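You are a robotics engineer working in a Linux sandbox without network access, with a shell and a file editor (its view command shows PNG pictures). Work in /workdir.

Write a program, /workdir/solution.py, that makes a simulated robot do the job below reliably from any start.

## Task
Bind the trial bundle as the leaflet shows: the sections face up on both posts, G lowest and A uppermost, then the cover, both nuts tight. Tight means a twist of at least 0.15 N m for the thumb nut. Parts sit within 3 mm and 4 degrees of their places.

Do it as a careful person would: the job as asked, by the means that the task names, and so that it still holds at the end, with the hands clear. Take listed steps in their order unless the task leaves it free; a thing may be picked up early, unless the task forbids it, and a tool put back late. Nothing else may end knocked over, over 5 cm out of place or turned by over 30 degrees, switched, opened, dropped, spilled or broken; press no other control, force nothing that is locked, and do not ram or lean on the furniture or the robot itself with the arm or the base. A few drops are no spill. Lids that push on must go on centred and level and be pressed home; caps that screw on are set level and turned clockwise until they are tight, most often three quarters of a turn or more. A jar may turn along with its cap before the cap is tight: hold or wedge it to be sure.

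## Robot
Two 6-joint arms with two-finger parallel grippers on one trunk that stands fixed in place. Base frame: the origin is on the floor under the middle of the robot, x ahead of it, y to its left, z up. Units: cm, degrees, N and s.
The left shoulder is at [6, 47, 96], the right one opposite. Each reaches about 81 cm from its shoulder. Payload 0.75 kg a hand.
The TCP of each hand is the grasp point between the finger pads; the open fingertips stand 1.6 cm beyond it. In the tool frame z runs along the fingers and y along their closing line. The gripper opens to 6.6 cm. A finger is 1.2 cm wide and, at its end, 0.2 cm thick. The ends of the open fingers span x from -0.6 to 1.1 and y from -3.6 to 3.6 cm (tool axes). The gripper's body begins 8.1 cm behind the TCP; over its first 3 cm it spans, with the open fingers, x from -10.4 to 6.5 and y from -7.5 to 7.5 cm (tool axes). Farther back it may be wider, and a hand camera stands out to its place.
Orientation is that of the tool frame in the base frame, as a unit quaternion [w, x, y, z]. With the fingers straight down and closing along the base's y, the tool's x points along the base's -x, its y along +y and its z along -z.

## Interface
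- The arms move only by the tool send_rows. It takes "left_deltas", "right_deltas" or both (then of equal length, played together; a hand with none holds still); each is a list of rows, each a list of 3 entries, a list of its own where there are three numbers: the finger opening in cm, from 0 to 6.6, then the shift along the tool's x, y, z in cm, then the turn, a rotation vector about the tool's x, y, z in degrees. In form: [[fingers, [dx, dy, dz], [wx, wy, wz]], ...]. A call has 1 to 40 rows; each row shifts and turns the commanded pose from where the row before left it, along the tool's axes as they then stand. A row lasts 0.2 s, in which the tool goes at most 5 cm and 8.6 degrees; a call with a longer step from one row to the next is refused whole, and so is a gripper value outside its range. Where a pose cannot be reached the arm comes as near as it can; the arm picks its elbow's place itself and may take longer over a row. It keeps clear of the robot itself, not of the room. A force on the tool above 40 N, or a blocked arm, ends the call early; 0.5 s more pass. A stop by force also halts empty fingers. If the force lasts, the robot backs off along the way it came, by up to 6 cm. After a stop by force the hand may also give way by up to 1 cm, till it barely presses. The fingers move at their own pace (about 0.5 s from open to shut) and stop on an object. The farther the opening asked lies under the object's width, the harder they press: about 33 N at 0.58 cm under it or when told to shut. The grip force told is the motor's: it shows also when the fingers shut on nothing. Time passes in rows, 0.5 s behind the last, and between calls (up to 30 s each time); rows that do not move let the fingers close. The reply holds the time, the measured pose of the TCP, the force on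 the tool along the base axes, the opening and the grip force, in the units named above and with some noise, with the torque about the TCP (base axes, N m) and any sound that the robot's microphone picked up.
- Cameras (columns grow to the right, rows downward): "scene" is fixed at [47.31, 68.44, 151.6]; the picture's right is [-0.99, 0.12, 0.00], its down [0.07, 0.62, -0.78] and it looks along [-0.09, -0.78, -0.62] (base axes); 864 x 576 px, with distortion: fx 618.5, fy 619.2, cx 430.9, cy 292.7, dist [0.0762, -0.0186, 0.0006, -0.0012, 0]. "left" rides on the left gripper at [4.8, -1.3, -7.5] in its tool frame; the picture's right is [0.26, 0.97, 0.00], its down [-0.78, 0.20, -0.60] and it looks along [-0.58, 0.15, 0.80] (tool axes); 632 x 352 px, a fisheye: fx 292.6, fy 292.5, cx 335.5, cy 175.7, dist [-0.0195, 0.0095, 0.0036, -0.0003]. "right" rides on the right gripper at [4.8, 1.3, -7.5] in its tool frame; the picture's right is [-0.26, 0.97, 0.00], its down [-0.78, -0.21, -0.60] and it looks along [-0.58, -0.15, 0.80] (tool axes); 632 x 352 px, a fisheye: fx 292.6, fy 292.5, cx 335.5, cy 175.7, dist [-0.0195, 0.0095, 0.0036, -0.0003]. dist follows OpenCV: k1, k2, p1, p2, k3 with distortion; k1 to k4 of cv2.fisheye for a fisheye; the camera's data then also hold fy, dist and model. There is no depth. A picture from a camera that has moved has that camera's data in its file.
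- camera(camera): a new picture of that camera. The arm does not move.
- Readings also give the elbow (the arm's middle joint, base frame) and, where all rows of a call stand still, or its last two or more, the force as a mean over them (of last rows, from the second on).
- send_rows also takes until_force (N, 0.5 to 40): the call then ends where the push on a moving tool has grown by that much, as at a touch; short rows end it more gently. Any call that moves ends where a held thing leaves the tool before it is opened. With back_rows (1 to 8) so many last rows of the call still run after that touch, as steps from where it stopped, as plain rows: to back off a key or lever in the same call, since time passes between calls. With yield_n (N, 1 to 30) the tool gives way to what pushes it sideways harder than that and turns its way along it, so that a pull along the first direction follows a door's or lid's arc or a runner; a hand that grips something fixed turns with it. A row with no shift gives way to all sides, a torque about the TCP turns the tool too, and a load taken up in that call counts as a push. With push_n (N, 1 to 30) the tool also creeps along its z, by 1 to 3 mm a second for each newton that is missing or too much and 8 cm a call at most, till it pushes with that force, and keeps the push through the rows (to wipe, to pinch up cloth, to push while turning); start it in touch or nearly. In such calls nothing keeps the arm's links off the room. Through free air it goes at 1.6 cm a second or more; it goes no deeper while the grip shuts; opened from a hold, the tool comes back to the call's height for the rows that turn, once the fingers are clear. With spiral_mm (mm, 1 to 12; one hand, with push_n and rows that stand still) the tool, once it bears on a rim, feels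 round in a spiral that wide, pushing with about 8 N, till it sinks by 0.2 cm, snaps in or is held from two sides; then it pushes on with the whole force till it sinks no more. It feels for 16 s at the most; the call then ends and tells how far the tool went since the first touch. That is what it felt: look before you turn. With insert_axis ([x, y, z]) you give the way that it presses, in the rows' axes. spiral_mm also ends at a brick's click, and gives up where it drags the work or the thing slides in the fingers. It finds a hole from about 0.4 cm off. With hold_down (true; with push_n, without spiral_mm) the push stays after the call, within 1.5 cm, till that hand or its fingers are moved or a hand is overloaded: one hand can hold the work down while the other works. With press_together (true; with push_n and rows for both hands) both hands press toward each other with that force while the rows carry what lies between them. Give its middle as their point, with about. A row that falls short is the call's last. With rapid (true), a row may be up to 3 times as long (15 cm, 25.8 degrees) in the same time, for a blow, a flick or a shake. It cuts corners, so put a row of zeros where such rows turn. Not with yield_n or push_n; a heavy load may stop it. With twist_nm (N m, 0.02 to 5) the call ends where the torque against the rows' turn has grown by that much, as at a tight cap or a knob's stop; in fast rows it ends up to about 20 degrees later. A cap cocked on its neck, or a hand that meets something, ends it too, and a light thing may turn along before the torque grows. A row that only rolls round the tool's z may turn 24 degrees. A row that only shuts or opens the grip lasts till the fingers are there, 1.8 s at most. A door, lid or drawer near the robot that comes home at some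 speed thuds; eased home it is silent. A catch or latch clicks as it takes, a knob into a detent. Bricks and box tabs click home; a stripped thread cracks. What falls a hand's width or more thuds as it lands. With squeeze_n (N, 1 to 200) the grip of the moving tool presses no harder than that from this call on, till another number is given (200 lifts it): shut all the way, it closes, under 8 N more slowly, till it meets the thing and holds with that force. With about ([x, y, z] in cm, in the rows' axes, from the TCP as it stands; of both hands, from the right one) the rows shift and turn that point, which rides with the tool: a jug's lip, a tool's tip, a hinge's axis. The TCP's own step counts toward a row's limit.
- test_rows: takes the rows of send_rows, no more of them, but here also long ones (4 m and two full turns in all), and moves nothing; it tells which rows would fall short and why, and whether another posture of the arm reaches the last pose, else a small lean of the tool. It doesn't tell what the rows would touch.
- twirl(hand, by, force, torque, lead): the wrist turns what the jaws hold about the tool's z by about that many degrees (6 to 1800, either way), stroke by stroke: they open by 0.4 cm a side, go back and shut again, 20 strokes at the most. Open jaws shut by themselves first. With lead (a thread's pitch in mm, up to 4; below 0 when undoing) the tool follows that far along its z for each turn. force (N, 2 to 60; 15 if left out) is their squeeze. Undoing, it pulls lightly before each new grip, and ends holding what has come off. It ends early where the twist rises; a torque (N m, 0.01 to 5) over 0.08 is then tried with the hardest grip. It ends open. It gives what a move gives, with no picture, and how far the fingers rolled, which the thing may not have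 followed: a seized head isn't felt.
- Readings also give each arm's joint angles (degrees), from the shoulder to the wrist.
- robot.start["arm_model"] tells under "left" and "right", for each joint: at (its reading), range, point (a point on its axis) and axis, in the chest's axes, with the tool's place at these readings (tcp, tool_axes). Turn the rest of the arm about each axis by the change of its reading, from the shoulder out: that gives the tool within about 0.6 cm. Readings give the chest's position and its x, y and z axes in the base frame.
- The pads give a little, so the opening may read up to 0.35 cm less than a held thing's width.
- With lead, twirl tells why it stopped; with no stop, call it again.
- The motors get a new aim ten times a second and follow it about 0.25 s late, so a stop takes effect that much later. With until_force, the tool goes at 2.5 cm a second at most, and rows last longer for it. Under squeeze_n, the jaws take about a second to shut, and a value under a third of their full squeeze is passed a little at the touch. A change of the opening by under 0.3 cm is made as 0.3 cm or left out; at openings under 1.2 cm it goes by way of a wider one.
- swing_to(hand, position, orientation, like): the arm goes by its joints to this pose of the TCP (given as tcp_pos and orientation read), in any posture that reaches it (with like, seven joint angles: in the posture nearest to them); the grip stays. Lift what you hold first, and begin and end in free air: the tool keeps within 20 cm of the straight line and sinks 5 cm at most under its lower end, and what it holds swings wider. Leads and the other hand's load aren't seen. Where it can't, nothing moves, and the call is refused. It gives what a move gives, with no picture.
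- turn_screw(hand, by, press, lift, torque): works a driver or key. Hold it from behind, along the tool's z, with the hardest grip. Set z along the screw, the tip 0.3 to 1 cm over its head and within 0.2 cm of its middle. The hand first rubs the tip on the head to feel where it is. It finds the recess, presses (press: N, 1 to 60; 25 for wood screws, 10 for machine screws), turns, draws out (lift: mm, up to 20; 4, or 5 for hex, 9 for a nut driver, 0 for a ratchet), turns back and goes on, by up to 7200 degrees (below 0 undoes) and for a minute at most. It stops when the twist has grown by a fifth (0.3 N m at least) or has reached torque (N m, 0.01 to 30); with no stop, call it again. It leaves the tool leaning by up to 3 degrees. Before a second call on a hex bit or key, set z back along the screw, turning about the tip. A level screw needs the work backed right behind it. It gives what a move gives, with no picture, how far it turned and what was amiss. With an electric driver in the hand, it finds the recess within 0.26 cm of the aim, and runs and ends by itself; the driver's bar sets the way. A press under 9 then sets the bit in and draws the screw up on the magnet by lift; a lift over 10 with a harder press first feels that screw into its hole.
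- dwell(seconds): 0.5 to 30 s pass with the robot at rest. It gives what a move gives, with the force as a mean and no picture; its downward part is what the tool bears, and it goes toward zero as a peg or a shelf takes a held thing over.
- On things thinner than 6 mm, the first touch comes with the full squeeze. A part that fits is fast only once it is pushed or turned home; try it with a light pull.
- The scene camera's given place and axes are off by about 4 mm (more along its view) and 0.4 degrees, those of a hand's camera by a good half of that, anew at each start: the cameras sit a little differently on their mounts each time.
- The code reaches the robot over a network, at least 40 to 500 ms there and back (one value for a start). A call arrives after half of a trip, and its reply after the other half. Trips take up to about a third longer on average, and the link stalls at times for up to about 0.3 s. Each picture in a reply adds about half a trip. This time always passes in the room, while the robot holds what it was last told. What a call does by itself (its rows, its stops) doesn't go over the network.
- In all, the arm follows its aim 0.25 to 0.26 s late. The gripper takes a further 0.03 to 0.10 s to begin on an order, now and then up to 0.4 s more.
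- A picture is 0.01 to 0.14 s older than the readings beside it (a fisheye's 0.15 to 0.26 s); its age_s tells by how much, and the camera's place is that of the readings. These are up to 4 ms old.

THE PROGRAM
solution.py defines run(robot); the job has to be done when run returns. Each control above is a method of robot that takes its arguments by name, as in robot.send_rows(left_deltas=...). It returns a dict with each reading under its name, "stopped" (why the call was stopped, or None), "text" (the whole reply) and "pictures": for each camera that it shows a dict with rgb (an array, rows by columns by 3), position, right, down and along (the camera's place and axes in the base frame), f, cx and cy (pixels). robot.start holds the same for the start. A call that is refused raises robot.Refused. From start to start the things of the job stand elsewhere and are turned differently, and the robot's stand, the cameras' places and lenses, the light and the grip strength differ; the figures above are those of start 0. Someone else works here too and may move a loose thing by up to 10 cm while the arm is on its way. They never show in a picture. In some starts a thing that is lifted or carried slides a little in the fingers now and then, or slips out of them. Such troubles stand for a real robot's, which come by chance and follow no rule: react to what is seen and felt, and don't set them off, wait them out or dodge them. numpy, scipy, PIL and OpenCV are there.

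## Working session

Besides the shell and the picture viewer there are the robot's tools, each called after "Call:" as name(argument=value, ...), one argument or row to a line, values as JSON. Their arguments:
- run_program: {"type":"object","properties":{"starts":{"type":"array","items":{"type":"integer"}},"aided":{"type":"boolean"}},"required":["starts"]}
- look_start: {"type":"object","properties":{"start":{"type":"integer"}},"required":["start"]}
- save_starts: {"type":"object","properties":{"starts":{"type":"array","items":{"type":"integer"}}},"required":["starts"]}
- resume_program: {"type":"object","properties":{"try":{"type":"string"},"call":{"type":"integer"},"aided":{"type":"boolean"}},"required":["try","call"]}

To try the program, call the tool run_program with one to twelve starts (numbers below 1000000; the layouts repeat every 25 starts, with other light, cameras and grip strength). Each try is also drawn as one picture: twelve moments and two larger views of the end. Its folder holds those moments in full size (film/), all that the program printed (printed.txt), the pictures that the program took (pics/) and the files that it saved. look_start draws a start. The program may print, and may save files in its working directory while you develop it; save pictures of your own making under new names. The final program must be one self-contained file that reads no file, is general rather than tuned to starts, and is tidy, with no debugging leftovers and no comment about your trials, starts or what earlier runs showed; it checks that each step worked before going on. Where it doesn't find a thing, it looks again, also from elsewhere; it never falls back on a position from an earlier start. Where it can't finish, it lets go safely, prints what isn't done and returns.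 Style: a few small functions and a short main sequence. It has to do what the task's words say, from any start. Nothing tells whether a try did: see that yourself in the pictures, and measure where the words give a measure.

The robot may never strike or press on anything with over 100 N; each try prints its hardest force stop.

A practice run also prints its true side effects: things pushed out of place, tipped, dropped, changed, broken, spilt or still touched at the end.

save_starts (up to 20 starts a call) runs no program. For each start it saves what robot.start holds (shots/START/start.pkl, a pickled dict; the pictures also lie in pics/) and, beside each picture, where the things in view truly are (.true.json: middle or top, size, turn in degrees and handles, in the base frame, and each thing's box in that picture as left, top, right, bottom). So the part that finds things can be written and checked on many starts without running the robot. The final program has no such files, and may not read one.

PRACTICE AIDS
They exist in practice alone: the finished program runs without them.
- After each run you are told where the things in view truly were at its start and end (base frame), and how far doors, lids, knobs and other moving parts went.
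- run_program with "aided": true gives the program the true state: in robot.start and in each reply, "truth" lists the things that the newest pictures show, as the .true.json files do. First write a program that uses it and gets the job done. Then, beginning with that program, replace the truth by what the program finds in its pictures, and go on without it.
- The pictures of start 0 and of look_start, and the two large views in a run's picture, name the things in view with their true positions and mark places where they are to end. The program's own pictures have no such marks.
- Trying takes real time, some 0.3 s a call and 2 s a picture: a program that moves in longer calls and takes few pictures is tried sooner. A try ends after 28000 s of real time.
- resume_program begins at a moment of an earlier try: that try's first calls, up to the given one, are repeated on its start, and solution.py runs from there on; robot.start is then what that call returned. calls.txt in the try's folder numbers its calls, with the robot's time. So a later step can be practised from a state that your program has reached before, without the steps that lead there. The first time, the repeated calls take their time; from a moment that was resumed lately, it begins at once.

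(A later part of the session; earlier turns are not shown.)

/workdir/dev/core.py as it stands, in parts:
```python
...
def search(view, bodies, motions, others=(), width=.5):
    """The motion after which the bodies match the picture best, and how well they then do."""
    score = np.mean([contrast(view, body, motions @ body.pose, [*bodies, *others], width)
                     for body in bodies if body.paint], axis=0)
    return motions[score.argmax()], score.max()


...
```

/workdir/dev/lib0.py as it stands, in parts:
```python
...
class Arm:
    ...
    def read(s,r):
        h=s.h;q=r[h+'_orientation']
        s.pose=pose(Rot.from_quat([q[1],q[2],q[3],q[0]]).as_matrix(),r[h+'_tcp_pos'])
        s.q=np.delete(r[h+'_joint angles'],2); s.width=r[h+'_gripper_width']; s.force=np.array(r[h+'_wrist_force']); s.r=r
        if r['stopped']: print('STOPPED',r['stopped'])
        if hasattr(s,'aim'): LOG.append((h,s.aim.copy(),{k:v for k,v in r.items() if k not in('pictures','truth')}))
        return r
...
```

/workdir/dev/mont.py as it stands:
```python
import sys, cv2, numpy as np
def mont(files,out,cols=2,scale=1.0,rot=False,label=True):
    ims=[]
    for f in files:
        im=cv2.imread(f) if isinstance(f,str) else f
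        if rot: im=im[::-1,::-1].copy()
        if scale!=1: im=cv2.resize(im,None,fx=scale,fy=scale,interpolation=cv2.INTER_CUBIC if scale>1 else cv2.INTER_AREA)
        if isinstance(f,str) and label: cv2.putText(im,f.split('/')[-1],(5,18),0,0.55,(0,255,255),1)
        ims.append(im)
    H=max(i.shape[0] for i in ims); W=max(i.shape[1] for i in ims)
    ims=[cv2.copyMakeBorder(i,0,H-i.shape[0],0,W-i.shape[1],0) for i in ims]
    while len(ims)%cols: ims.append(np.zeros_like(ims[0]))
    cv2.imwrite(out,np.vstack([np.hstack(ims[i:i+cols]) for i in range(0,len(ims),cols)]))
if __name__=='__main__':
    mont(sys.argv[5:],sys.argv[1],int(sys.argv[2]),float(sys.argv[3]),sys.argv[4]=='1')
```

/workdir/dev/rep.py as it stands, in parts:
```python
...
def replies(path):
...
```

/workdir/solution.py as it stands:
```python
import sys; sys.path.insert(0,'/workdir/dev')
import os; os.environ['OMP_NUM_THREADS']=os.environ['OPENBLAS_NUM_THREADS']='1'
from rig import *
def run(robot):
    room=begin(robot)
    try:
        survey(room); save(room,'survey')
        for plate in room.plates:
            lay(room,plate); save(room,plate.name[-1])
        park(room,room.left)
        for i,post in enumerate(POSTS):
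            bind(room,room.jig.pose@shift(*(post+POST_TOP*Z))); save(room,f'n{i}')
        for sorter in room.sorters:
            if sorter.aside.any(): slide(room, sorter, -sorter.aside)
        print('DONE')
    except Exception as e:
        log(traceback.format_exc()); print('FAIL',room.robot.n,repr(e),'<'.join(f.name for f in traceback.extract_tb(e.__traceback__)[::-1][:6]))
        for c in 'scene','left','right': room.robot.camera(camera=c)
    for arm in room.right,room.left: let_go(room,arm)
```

```bash
cd /workdir; cp keep/final_053.py solution.py; awk '/== E/{f=1} f' runs/059_start666/log.txt | cut -c1-130 | head -60; ls runs/059_start666/fit[23]*register.jpg; grep -h " slid " runs/059_start*/log.txt | awk '{$1="";$2="";print}' | tr -s ' ' | tr '\n' ';'
```

```text
== E at call 233 cpu 24
240 hover section D right [130 134 140 140   0   0] [-0.15 -0.1   0.05  0.04  0.06 -0.14]
246 closed [ 0.05 -0.1   0.07]
260 held section D [248 252] [ 3.64  0.71 -0.79  0.46  1.75 -0.04] 2
267 holes [-0.02 -0.07  0.38  0.   -0.07  0.42] true [-0.01  0.    0.64] yaw 0 tilt 3
270 holes [-0.07 -0.11 -0.46 -0.08 -0.11 -0.46] true [-0.05 -0.1  -0.24] yaw 0 tilt 7
275 holes [-0.16  0.17  0.48 -0.19  0.17  0.51] true [-0.01  0.    0.54] yaw 0 tilt 3
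280 held section D [265 272] [ 0.37  0.04 -0.52  0.02  2.08  0.04] 1
280 holes [ 0.3   0.03 -0.01  0.29  0.03 -0.01] true [ 0.47 -0.1  -0.  ] yaw 0 tilt 5
Traceback (most recent call last):
  File "solution.py", line 9, in run
    lay(room,plate); save(room,plate.name[-1])
    ~~~^^^^^^^^^^^^
  File "/workdir/dev/core.py", line 1299, in lay
    raise Unfinished(f"{plate.name} doesn't go onto the posts")
core.Unfinished: section D doesn't go onto the posts

runs/059_start666/fit202_register.jpg
runs/059_start666/fit256_register.jpg
runs/059_start666/fit292_register.jpg
runs/059_start666/fit306_register.jpg
runs/059_start666/fit321_register.jpg
runs/059_start666/fit335_register.jpg
 [ 0.22 0.07 -0. ] [-1.1, -0.5, 9.9]; [ 0.13 0.04 -0.13] [-3.8, -1.8, 11.2]; [-0.09 -0.01 -0.69] [0.8, -1.9, 3.0]; [-0.06 -0.03 -0.83] [-0.6, -0.6, 3.6]; [-0.06 -0.05 -0.77] [1.2, 0.0, 3.3]; [ 0.08 0. -0.59] [5.0, 3.2, 2.9]; [ 0.04 0.01 -0.56] [4.3, 5.0, 3.2]; [ 0.05 0.01 -0.72] [1.1, 0.5, 2.1]; [-0.1 -0.02 -0.76] [6.0, 2.2, 0.5]; [ 0.03 0.02 -0.86] [2.2, 1.9, 3.6]; [-0.04 0.03 -0.75] [1.9, 2.1, 3.3]; [ 0.04 -0.04 -0.87] [-1.7, 0.6, 3.4]; [ 0.05 0.03 -0.87] [0.9, 0.3, 3.0]; [ 0. -0.03 -0.88] [2.3, 0.4, 4.7]; [-0. 0.05 -0.65] [0.5, -0.2, 4.2]; [ 0. 0.02 -0.64] [1.9, 1.1, 3.1]; [ 0.04 0.02 -0.73] [0.9, 0.6, 4.6]; [ 0.04 0.04 -0.72] [1.7, 1.8, 2.4]; [-0.05 -0.04 -0.84] [0.1, 1.2, 2.9]; [ 0.04 0.01 -0.8 ] [1.6, 0.4, 2.5]; [ 0.04 -0.02 -0.79] [2.0, 0.7, 5.2]; [ 0.03 -0.13 -0.39] [1.2, 1.4, 12.0]; [ 0.06 0.01 -0.76] [2.4, 2.6, 2.4];
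```

```bash
cd /workdir && python3 - <<'EOF'
import re
B={int(b[1:].split()[0]):b for b in re.split(r'\n(?=#\d+ )',open('runs/059_start666/replies.txt').read())}
for n in list(range(261,287))+[299,300,301]:
    b=B[n]
    if 'camera' in b[:60] or 'dwell' in b[:60]: continue
    g=lambda k:re.search('right_'+k+r': (.*)',b)[1]
    print(n,b.split()[1][5:],g('tcp_pos'),g('joint angles'),g('gripper_width'),g('wrist_force'),[l[:150] for l in b.split('\n') if 'reach' in l])
EOF
python3 dev/mont.py view/a.png 2 0.75 0 runs/059_start666/fit267_see_held.jpg runs/059_start666/fit270_see_held.jpg
```

```text
261 e<settle<thread [35.64, -18.12, 88.42] [70.6, 32.3, 0.0, 131.7, -111.3, 81.3, -103.9] 0.08 [0.8, 1.4, -5.2] []
262 follow<settle [33.31, -18.8, 89.36] [74.6, 30.4, 0.0, 135.1, -108.4, 84.0, -102.8] 0.08 [1.8, 4.2, -7.8] []
263 follow<settle [33.63, -18.73, 87.51] [74.0, 35.0, 0.0, 133.6, -109.4, 85.5, -99.7] 0.08 [-1.6, -3.4, 3.5] []
264 follow<settle [33.2, -19.06, 89.47] [74.7, 30.5, 0.0, 135.5, -108.3, 84.8, -102.3] 0.08 [2.1, 4.1, -8.2] []
265 follow<settle [33.55, -18.81, 87.59] [74.1, 34.7, 0.0, 133.9, -109.2, 85.4, -99.5] 0.08 [-1.4, -2.9, 2.2] []
268 follow<thread [33.65, -18.95, 87.81] [73.7, 30.9, 0.0, 135.1, -108.7, 80.3, -102.4] 0.08 [3.2, 6.1, -8.2] []
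271 e<settle<thread [33.65, -18.95, 87.81] [73.7, 30.9, 0.0, 135.1, -108.7, 80.2, -102.4] 0.08 [1.7, 0.1, -2.6] []
272 follow<settle [33.17, -18.91, 89.33] [74.8, 30.2, 0.0, 135.6, -108.6, 83.9, -102.7] 0.08 [1.7, 4.9, -8.8] []
273 follow<settle [33.51, -18.8, 87.49] [74.2, 35.0, 0.0, 134.0, -109.5, 85.6, -99.3] 0.08 [-1.5, -3.9, 2.7] []
276 e<settle<thread [33.52, -18.8, 87.48] [74.2, 35.0, 0.0, 134.0, -109.5, 85.6, -99.4] 0.08 [0.6, 1.0, -2.5] []
277 follow<settle [33.27, -19.08, 89.35] [74.5, 30.8, 0.0, 135.6, -108.9, 84.9, -102.4] 0.08 [0.9, 3.9, -8.4] []
278 follow<settle [33.65, -18.91, 87.46] [73.9, 35.1, 0.0, 134.0, -109.6, 85.7, -99.4] 0.08 [-1.7, -3.3, 3.4] []
281 e<settle<thread [33.66, -18.86, 87.45] [73.9, 35.2, 0.0, 133.9, -109.6, 85.8, -99.6] 0.08 [0.6, 0.1, -3.1] []
282 follow<settle [32.95, -19.07, 89.07] [75.2, 32.6, 0.0, 135.2, -108.5, 87.1, -101.0] 0.08 [0.4, 3.9, -8.4] []
283 follow<settle [33.19, -18.86, 87.65] [74.7, 36.0, 0.0, 134.1, -109.6, 87.9, -98.7] 0.08 [-1.6, -3.3, 3.9] []
284 follow<settle [32.95, -19.08, 89.26] [75.2, 32.7, 0.0, 135.1, -108.4, 87.9, -100.8] 0.08 [1.4, 3.2, -7.9] []
285 follow<settle [33.25, -18.98, 87.71] [74.7, 36.3, 0.0, 133.8, -109.0, 88.5, -98.5] 0.08 [-1.0, -2.9, 3.8] ["right hand out of reach, approached as far as the arm can: row 5 (row 5: the arm would meet the robot's body; short by 0.3 cm and 0.0 degrees)"]
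286 follow<glide [33.29, -18.87, 90.09] [74.5, 31.8, 0.0, 134.9, -109.6, 88.3, -100.9] 0.08 [0.2, 4.3, -8.4] []
299 follow<settle [33.12, -18.71, 87.9] [75.1, 36.3, 0.0, 133.3, -108.6, 88.9, -99.2] 0.08 [-2.0, -3.4, 3.1] ["right hand out of reach, approached as far as the arm can: row 4 (row 4: the arm would meet the robot's body; short by 0.4 cm and 0.0 degrees)"]
300 follow<glide [33.28, -18.64, 90.21] [74.6, 32.3, 0.0, 134.4, -109.7, 89.1, -101.5] 0.08 [0.5, 5.0, -8.2] []
301 e<travel<watch_posts [33.28, -18.65, 90.23] [74.6, 32.3, 0.0, 134.4, -109.7, 89.1, -101.2] 0.08 [-0.6, -0.3, -1.1] []
```

View /workdir/view/a.png

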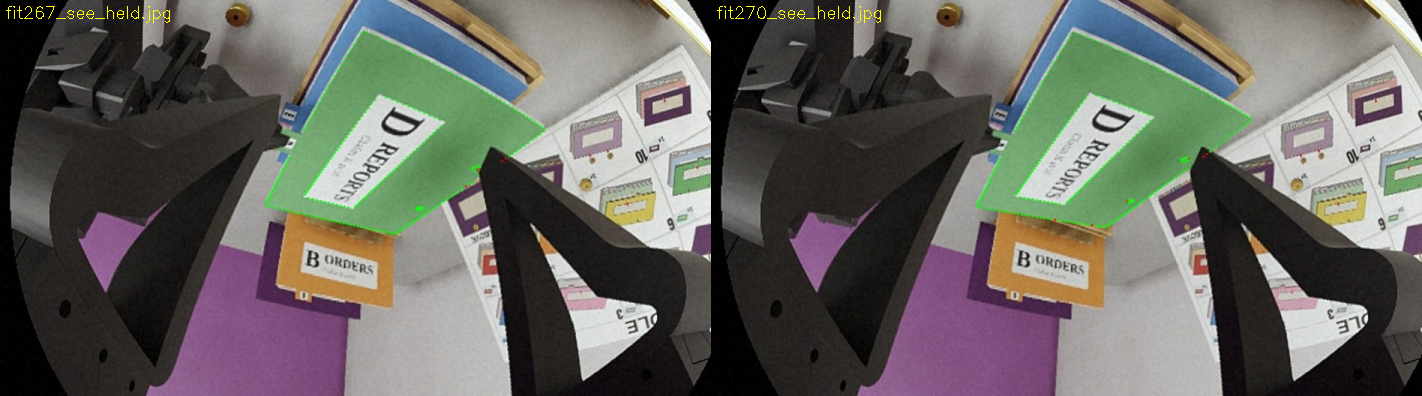

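```bash
cd /workdir && python3 - <<'EOF'
import re,glob
B={int(b[1:].split()[0]):b for b in re.split(r'\n(?=#\d+ )',open('runs/059_start666/replies.txt').read())}
for n in range(246,252):
    b=B[n]
    if 'camera' in b[:60] or 'dwell' in b[:60]: continue
    g=lambda k:re.search('right_'+k+r': (.*)',b)[1]
    print(n,b.split()[1][5:],g('tcp_pos'),g('gripper_width'))
import numpy as np
S=[];W={}
for d in sorted(glob.glob('runs/04[5-9]_start*')+glob.glob('runs/05?_start*')):
    try: t=open(d+'/log.txt').read(); B={int(b[1:].split()[0]):b for b in re.split(r'\n(?=#\d+ )',open(d+'/replies.txt').read())}
    except: continue
    for n,name,v in re.findall(r'^(\d+) held (section .|cover) \[.*?\] \[(.*?)\]',t,re.M):
        v=np.array(v.split(),float)
        if np.hypot(*v[:2])>1.8: S.append(f"{d[-3:]}{name[-1]} {v[0]:.1f},{v[1]:.1f},{v[5]:.0f}")
    for part,name in zip(t.split('\n== ')[1:],'GFEDCBAr'):
        for n in re.findall(r'^(\d+) holes',part,re.M):
            W.setdefault(name,[]).append(float(re.search(r'right_gripper_width: (.*)',B[int(n)-1])[1]))
print(S)
for k,w in W.items(): print(k,np.percentile(w,[0,1,5,50,100]))
EOF
```

```text
246 follow<glide [51.74, -54.95, 88.95] 3.41
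247 grip<clasp [51.75, -54.99, 88.87] 0.52
248 follow<glide [51.87, -54.97, 94.19] 0.08
249 follow<glide [51.86, -55.08, 106.35] 0.08
250 e<travel<watch_posts [51.96, -55.04, 106.41] 0.08
251 follow<travel [40.63, -35.78, 110.69] 0.08
['308A 0.9,-1.8,-7', '310r 0.1,-1.8,-9', '527D 3.2,0.2,-1', '632D 2.2,0.2,-2', '666D 3.6,0.7,-0', '673G 0.6,-2.1,-9']
G [0.35 0.35 0.36 0.38 0.43]
F [0.47 0.47 0.47 0.49 0.54]
E [0.58 0.58 0.58 0.59 0.61]
D [0.08 0.08 0.09 0.54 0.58]
C [0.62  0.623 0.63  0.65  0.67 ]
B [0.3  0.3  0.31 0.32 0.36]
A [0.42 0.42 0.42 0.44 0.48]
r [0.14   0.1463 0.15   0.16   0.26  ]
```

```bash
cd /workdir && ls && wc -l src/* && cat src/70_plates.py
```

```text
dev
final.py
geo2.pkl
keep
pics
runs
shots
solution.py
src
start0
view
   14 src/00_head.py
   79 src/10_space.py
  131 src/20_things.py
  199 src/30_vision.py
  228 src/40_arm.py
  172 src/50_room.py
  148 src/60_survey.py
  330 src/70_plates.py
  395 src/80_nuts.py
   35 src/90_main.py
 1731 total
# ---------------------------------------------------------------- the sections and the cover

FLAT = pose(np.array([Y, Z, X]).T)  # the tool on a plate: fingers toward the holes, pads on its faces
LET_GO = 2.  # the fingers open this much wider than a plate to leave it
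APPROACH = shift(z=[[0], [-2], [-4.5]])
HOVER = shift(-6.5, 0, 4)  # over a standing plate and before its face, which the hand's camera then sees


def on_posts(room, plate, height):
    """A plate's pose with its holes on the posts' axes, so far over their tips. It slopes down to the holes: more
    once they are on, and more where the wrist has to stay over the robot's stand."""
    least = np.interp(room.jig.pose[0, 3], (45, 50), (7, 3))
    pitch = np.interp(height, (-1.2, -.4), (min(9.4, 4 + 2.6 / plate.thickness), least))
    middle = shift(z=plate.thickness / 2)
    return room.jig.pose @ shift(z=POST_TOP + height) @ middle @ turn(y=pitch) @ middle


def depth(room):
    """How far a plate's holes are taken down the posts before it is let go."""
    return max(-1.7, room.height + .3 - POST_TOP)


def way_out(room, plate, tools):
    """For each grasp: two poses by which the opened fingers, as a ramp, let the tab edge down and leave it."""
    slope = tools[:, 1, 2] / tools[:, 0, 2]
    rim = shift(plate.front, tools[:, 1, 3] - slope * (tools[:, 0, 3] - plate.front), room.height + 2)
    under = shift(.3 - .8 * abs(slope), 0, (plate.thickness + LET_GO) / 2)
    ramp = turn(z=np.degrees(np.arctan(slope))) @ turn(y=40) @ under
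    return room.jig.pose @ rim @ ramp @ FLAT @ turn(z=180 * (tools[:, 2, 1] < 0)) @ shift(z=[[0], [-6]])


def grasps(room, plate):
    """Poses of the tool on the plate's tab edge, and for each what it costs the right arm to lay the plate by it."""
    offset, slant, flip = (cases := grid(spread(9, 1.5), spread(60, 10), (0, 180)))[abs(cases @ [4, 1, 0]) <= 50].T
    tools = shift(plate.front + 1.3, offset, -plate.thickness / 2) @ turn(z=slant) @ FLAT @ turn(z=flip)
    poses = np.r_[[on_posts(room, plate, height) @ tools for height in (3, depth(room))], way_out(room, plate, tools)]
    joints = room.right.solve(poses)
    clear = gaps(room.right, joints, [room.table, room.stand, *(sorter.hull() for sorter in room.sorters)], 2.7)
    clear = clear.min(-1).reshape(len(poses), -1).min(0)
    body, tips = (distances(place(poses[:2], outline(solids)), [room.bundle()]).min((0, 2))
                  for solids in (LINKS[2], fingers(plate.thickness)))
    costs = (3 * room.right.strain(joints).max(0) + abs(offset) / 3 + np.maximum(abs(slant) / 40, (slant / 36) ** 2)
             + (2.5 - clear).clip(0) - 2 * tips.clip(None, 0))
    return tools, np.where((clear > .7) & (body > 1.3), costs, np.inf)


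def extractions(room, arm, plate, tools):
    """For each grasp: the plate's pose once that arm has drawn it out of its sorter, and what that costs."""
    (aside, swing), part = grid(spread(15, 3), spread(30, 10)).T, np.c_[[.3, .65, 1]]
    rise = 5.5 + part * (12 + 11 * abs(np.sin(np.radians(swing))))
    ways = plate.pose @ shift(-rise, part * aside) @ turn(z=part * swing)
    costs = arm.strain(arm.solve(ways[:, :, None] @ tools)).max(0) + (abs(aside) / 10 + abs(swing) / 15)[:, None]
    joints = arm.solve(plate.pose @ np.array([[np.eye(4)], [shift(-5.5)], [HOVER]]) @ tools)
    others = [other for sorter in room.sorters for other in (sorter, *sorter.plates) if other is not plate]
    clear = gaps(arm, joints[0], [room.table, room.stand, *others], 3.4).min(-1) > .4
    return ways[-1, costs.argmin(0)], np.where(clear, costs.min(0) + arm.strain(joints).max(0), np.inf)


def hands_apart(tool, tools):
    """How far a hand at each of these poses, or on its way there, stays from one that holds at the given pose."""
    return distances(place(tools @ APPROACH, outline(gripper(4))), [Body(gripper(3), tool)])[..., 0].min(0)


def plan_pick(room, plate):
    """Which arm takes the plate out, by which grasp and to where. The left one hands it over to be laid."""
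    tools, laying = grasps(room, plate)
    arm, (ends, costs), usable = room.right, extractions(room, room.right, plate, tools), np.isfinite(laying)
    costs += laying
    if costs.min() > laying.min() + 3:
        left_ends, left_costs = extractions(room, room.left, plate, tools)
        for i in np.flatnonzero(np.isfinite(left_costs)):
            apart = hands_apart(tools[i], tools[usable]) > 2
            left_costs[i] += abs(tools[i, 1, 3]) / 6 + laying[usable][apart].min(initial=np.inf)
        if np.isfinite(left_costs.min()):
            arm, ends, costs = room.left, left_ends, left_costs
    if np.isinf(costs.min()):
        raise Unfinished(f"no arm can bring {plate.name} to the posts")
    return arm, tools[costs.argmin()], ends[costs.argmin()]


def refind(room, sorter):
    """Look at a sorter from the front, wherever it has gone."""
    tried = []
    for _ in range(3):
        if matched(fit_sorter(front_view(room, sorter, 42, tried, 8), sorter, 11), 50):
            return
    raise Unfinished("a sorter is no longer in sight")


def clasp(arm, plate):
    """Shut the fingers on a plate; tell whether they hold one of its thickness."""
    arm.grip(0)
    if -.25 < arm.width - plate.thickness < .15 and arm.width > EMPTY:
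        arm.held, arm.in_hand = plate, inv(arm.tool) @ plate.pose
    return arm.held is plate


def see_standing(view, sorter, plate):
    """Find a plate that has shifted in its slot."""
    others, foot = [sorter, *(other for other in sorter.plates if other is not plate)], plate.pose
    motions = about(foot, (0, -.8), spread(5, .5), spread(1, .5), [0], spread(12, 3), spread(9, 4.5))
    plate.pose = search(view, [plate], motions, others, .4)[0] @ foot
    met = fit(view, [plate], {plate: within(.7, 3)}, others)
    print("standing", plate.name, met[0], twist(inv(foot) @ plate.pose))
    if not matched(met, 40):
        plate.pose = foot
    return matched(met, 40)


def take_out(room, plate):
    """Draw a plate out of its sorter; give the arm that holds it."""
    sorter, shifted = next(sorter for sorter in room.sorters if plate in sorter.plates), False
    for attempt in range(6):
        arm, tool, end = plan_pick(room, plate)
        end = inv(plate.pose) @ end
        before = plate.pose  # dbg
        park(room, room.other(arm))
        arm.grip(6.6)
        travel(room, arm, arm.solve(plate.pose @ HOVER @ tool))
        view = arm.look()
        found = shifted and see_standing(view, sorter, plate)
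        if not found:
            met = fit_sorter(view, sorter, 1)
            print("hover", plate.name, arm.hand, met.ravel(), twist(inv(before) @ plate.pose))
            found = matched(met, 30) or (attempt and met[:, 1].sum() < 60)
        if not found:
            refind(room, sorter)
            shifted = attempt > 0
            continue
        start, shifted = plate.pose, True
        arm.grip(3.4)
        arm.glide(start @ shift(-5.5) @ tool)
        with suppress(Dropped):
            if arm.close_in(start @ tool, 3.3, .3) < 1 and clasp(arm, plate):
                arm.glide(start @ shift(-5.5) @ tool, .35)
                arm.glide(start @ end @ tool, .5)
                sorter.plates.remove(plate)
                return arm
        plate.pose = start
        arm.grip(3.4)
        arm.glide(shift(z=6) @ arm.tool)
    raise Unfinished(f"{plate.name} can't be taken")


def see_held(view, arm, others):
    """Find in a picture how a plate lies between the pads: as is believed, or else shifted and bent down or up."""
    plate, tool, pads, tries = arm.held, arm.tool, place(inv(arm.in_hand), .5 * Z), []
    plate.pose = believed = tool @ arm.in_hand @ shift(z=pads[2] + plate.thickness / 2)
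    view.adapt(plate, others)
    for pitch in None, 0, 4, -4, 8, -8:
        plate.pose = believed
        if pitch is not None:
            motions = about(believed @ shift(*pads), spread(3, .5), spread(3, .5), [0], [0], [pitch], spread(15, 2.5))
            plate.pose = search(view, [plate], motions, others)[0] @ believed
        met = fit(view, [plate], {plate: within((1, 1, .2), (2, 4, 4), pads)}, others)
        tries.append((met[0, 0] + 8 * (pitch is None), met, plate.pose))
        if matched(met, 50, .8):
            break
    _, met, found = max(tries, key=lambda entry: entry[0])
    print("held", plate.name, met[0], twist(inv(tool @ arm.in_hand) @ found), len(tries))
    if matched(met, 50):
        arm.in_hand = inv(tool) @ found
    plate.pose = tool @ arm.in_hand
    return matched(met, 50)


def taking_grasps(room, plate):
    """The few best grasps that the left hand leaves free for the right one, and their costs."""
    tools, costs = grasps(room, plate)
    costs[hands_apart(inv(room.left.in_hand), tools) < 1.3] = np.inf
    best = np.argsort(costs)[:8]
    return tools[best], costs[best]


def meeting(room, plate):
    """A posture of the left arm that offers its plate where the right one can take it."""
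    left, right, random = room.left, room.right, np.random.default_rng(0)
    tools, costs = taking_grasps(room, plate)
    x, y, z, yaw, swing, lean = random.uniform([22, -22, 104, -180, -50, -20], [48, 22, 120, 180, 50, 20], (8000, 6)).T
    poses = shift(x, y, z) @ turn(z=yaw) @ UPRIGHT @ turn(z=swing) @ turn(y=lean) @ shift(-plate.front)
    giving, which = left.solve(poses @ inv(left.in_hand)), random.integers(4, size=len(poses))
    taking = right.solve(poses @ tools[which] @ APPROACH)
    costs = (costs[which] + 2 * left.strain(giving) + right.strain(taking).sum(0) + abs(lean) / 60
             + norm(giving - left.joints, axis=1) / 200 + abs(taking[0, :, 3]) / 300)
    for i in np.argsort(costs)[:min(200, np.isfinite(costs).sum())]:
        giver = left.limbs(giving[i])
        if gaps(left, giving[i], room.obstacles(left)).min() > 2 and gaps(right, taking[:, i], giver, 4).min() > 1.3:
            return giving[i]
    raise Unfinished(f"no place to hand {plate.name} over")


def hand_over(room, plate):
    left, right, tried = room.left, room.right, []
    travel(room, left, meeting(room, plate))
    right.grip(6.6)
    for _ in range(3):
        tried.append(viewpoint(room, right, [plate], 24, tried, screens=left.bodies()))
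        travel(room, right, tried[-1])
        if see_held(right.look(), left, left.bodies()):
            break
    else:
        raise Unfinished(f"{plate.name} is not in the left hand")
    tools, costs = taking_grasps(room, plate)
    joints = right.solve(plate.pose @ tools @ APPROACH)
    clear = gaps(right, joints, left.bodies(), 4).reshape(len(joints), len(tools), -1).min((0, 2)) > .8
    costs = np.where(clear, costs + 2 * right.strain(joints).max(0), np.inf)
    if np.isinf(costs.min()):
        raise Unfinished(f"the right hand can't get at {plate.name}")
    tool = plate.pose @ tools[costs.argmin()]
    right.grip(4)
    travel(room, right, joints[-1, costs.argmin()])
    right.close_in(tool, 3.3)
    if not clasp(right, plate):
        raise Unfinished(f"the right hand missed {plate.name}")
    left.held = None
    left.grip(3)
    left.glide(left.tool @ shift(z=-7))
    left.grip(6.6)
    park(room, left)


def look_again(arm, first):
    """A new picture from a camera that hasn't been moved since the first one was registered."""
    view = arm.look()
    view.pose = first.pose @ inv(arm.camera(first.read, arm.errors)) @ view.pose
    return view


def watch_posts(room, plate, tried):
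    """Bring the plate over the posts and the left camera to a new place where it sees both.
    Give that camera's picture of the jig."""
    left, right = room.left, room.right
    ghost = copy(plate)
    ghost.pose = on_posts(room, plate, 1)
    hand, shown = right.limbs(right.solve(ghost.pose @ inv(right.in_hand))), [ghost, room.posts, room.stack[-1]]
    left.grip(6.6)
    for _ in range(4):
        travel(room, right, right.solve(shift(-4, -6) @ on_posts(room, plate, 16) @ inv(right.in_hand)))
        waiting = [*right.bodies(), plate]
        tried.append(viewpoint(room, left, shown, 16, tried, [ghost, *hand], 4, hand + waiting, cone=53))
        travel(room, left, tried[-1])
        view = left.look()
        if register(room, view, 3, waiting):
            left.calibrate(view)
            travel(room, right, right.solve(shift(-1.5) @ on_posts(room, plate, 2) @ inv(right.in_hand)))
            if see_held(look_again(left, view), right, right.bodies()):
                return view
    raise Unfinished(f"{plate.name} is not seen over the posts")


def thread(room, plate, first):
    """Guide the plate's holes onto the posts by sight, and well down them; tell whether they went on."""
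    arm = room.right

    def holes():
        if not any(see_held(look_again(room.left, first), arm, arm.bodies()) for _ in range(2)):
            return np.full((2, 3), np.inf)
        print("holes", (place(inv(room.jig.pose) @ plate.pose, POSTS - plate.thickness * Z) - POSTS - POST_TOP * Z).ravel())
        return place(inv(room.jig.pose) @ plate.pose, POSTS - plate.thickness * Z) - POSTS - POST_TOP * Z

    def tool_at(height, x=0., y=0.):
        return shift(x, y) @ on_posts(room, plate, height) @ inv(arm.in_hand)

    for sweep in 0, .12, .24:
        for _ in range(3):
            arm.settle(tool_at(.5), .08, point=arm.in_hand[:3, 3])
            if arm.halt or norm(holes()[:, :2], axis=1).max() < .14:
                break
        if arm.halt:
            break
        path = [tool_at(.3 - i / 20, sweep * np.cos(i * np.pi / 4), sweep * np.sin(i * np.pi / 4)) for i in range(17)]
        arm.follow(arm.solve(np.array([*path, tool_at(-1.2)])), .06)
        height = holes()[:, 2].max()
        if height < -.55:
            arm.follow([arm.solve(shift(z=min(0, depth(room) - height)) @ arm.tool)], .06)
            if holes()[:, 2].max() < -.8:
                return True
        sight = first.pose[:3, 3] - place(room.jig.pose, POST_TOP * Z)
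        first.pose = shift(*-sight * (height + .1).clip(-.15, .4) / sight[2]) @ first.pose
    arm.glide(tool_at(3), .2)
    return False


def lies_flat(room, plate, first):
    view, screens = look_again(room.left, first), room.right.bodies()
    plate.pose = rest = room.jig.pose @ shift(z=room.height + plate.thickness)
    view.adapt(plate, screens)
    met = fit(view, [plate], {plate: within((.05, .05, .5), 2)}, screens)
    miss, plate.pose = twist(inv(rest) @ plate.pose), rest
    print("lies", met[0], miss)
    return matched(met, 50) and norm(miss[:2]) < .6 and miss[2] < .4


def press_down(room, spot):
    """Rub and push a plate that hangs on the posts down with the shut fingertips."""
    arm, away = room.right, room.right.joints
    tools = spot @ pinch(*grid(np.arange(0, 360, 15), spread(40, 10)).T)
    tool = tools[np.argmin(effort(arm, arm.solve(tools)) + tools[:, 2, 2] + 9 * (room_around(room, arm, tools) < 1))]
    over = shift(z=POST_TOP + 2 - room.height) @ tool
    travel(room, arm, arm.solve(over))
    arm.grip(0)
    arm.follow(arm.solve(between(arm.tool, shift(z=-.5) @ tool, 4)), .15, until_force=10)
    arm.rub_down(15)
    arm.glide(over)
    travel(room, arm, away)


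def leave_flat(room, plate, first):
    """Let the threaded plate down, and see to it that it lies flat."""
    arm = room.right
    arm.held = None
    for tool, wider in zip(way_out(room, plate, inv(arm.in_hand)[None])[:, 0], (LET_GO, LET_GO + .8)):
        arm.grip(plate.thickness + wider)
        arm.glide(tool, .4)
    spots = [(-.4, 0), (0, -1.5), (0, 1.5), (-1.5, 0)]
    while not lies_flat(room, plate, first):
        if not spots:
            raise Unfinished(f"{plate.name} doesn't lie flat on the posts")
        press_down(room, plate.pose @ shift(*spots.pop(0)))


def lay(room, plate):
    if take_out(room, plate) is room.left:
        hand_over(room, plate)
    tried = []
    while not thread(room, plate, first := watch_posts(room, plate, tried)):
        if len(tried) > 4:
            raise Unfinished(f"{plate.name} doesn't go onto the posts")
    leave_flat(room, plate, first)
    room.stack.append(plate)
```

```bash
cd /workdir; cat dev/build.sh; cat dev/final.py; cat dev/sol_main.py
```

```text
#!/bin/bash
cd /workdir && cat src/[0-9]*.py > dev/core.py
"""strip the debug lines -> /workdir/final.py"""
import re
L=[l for l in open('/workdir/dev/core.py') if not re.match(r'\s*(print\("[a-z]+",|LOG\.)',l) and not l.rstrip().endswith('# dbg')]
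s=re.sub(r'\n{4,}','\n\n\n',''.join(L)).rstrip()+'\n'
open('/workdir/final.py','w').write(s); compile(s,'final','exec'); print(len(s.splitlines()),'lines;',[l.strip()[:30] for l in s.splitlines() if 'print' in l or 'LOG' in l])
import sys; sys.path.insert(0,'/workdir/dev')
import os; os.environ['OMP_NUM_THREADS']=os.environ['OPENBLAS_NUM_THREADS']='1'
from rig import *
def run(robot):
    room=begin(robot)
    try:
        survey(room); save(room,'survey')
        for plate in room.plates:
            lay(room,plate); save(room,plate.name[-1])
        park(room,room.left)
        for i,post in enumerate(POSTS):
            bind(room,room.jig.pose@shift(*(post+POST_TOP*Z))); save(room,f'n{i}')
        for sorter in room.sorters:
            if sorter.aside.any(): slide(room, sorter, -sorter.aside)
        print('DONE')
    except Exception as e:
        log(traceback.format_exc()); print('FAIL',room.robot.n,repr(e),'<'.join(f.name for f in traceback.extract_tb(e.__traceback__)[::-1][:6]))
        for c in 'scene','left','right': room.robot.camera(camera=c)
    for arm in room.right,room.left: let_go(room,arm)
```

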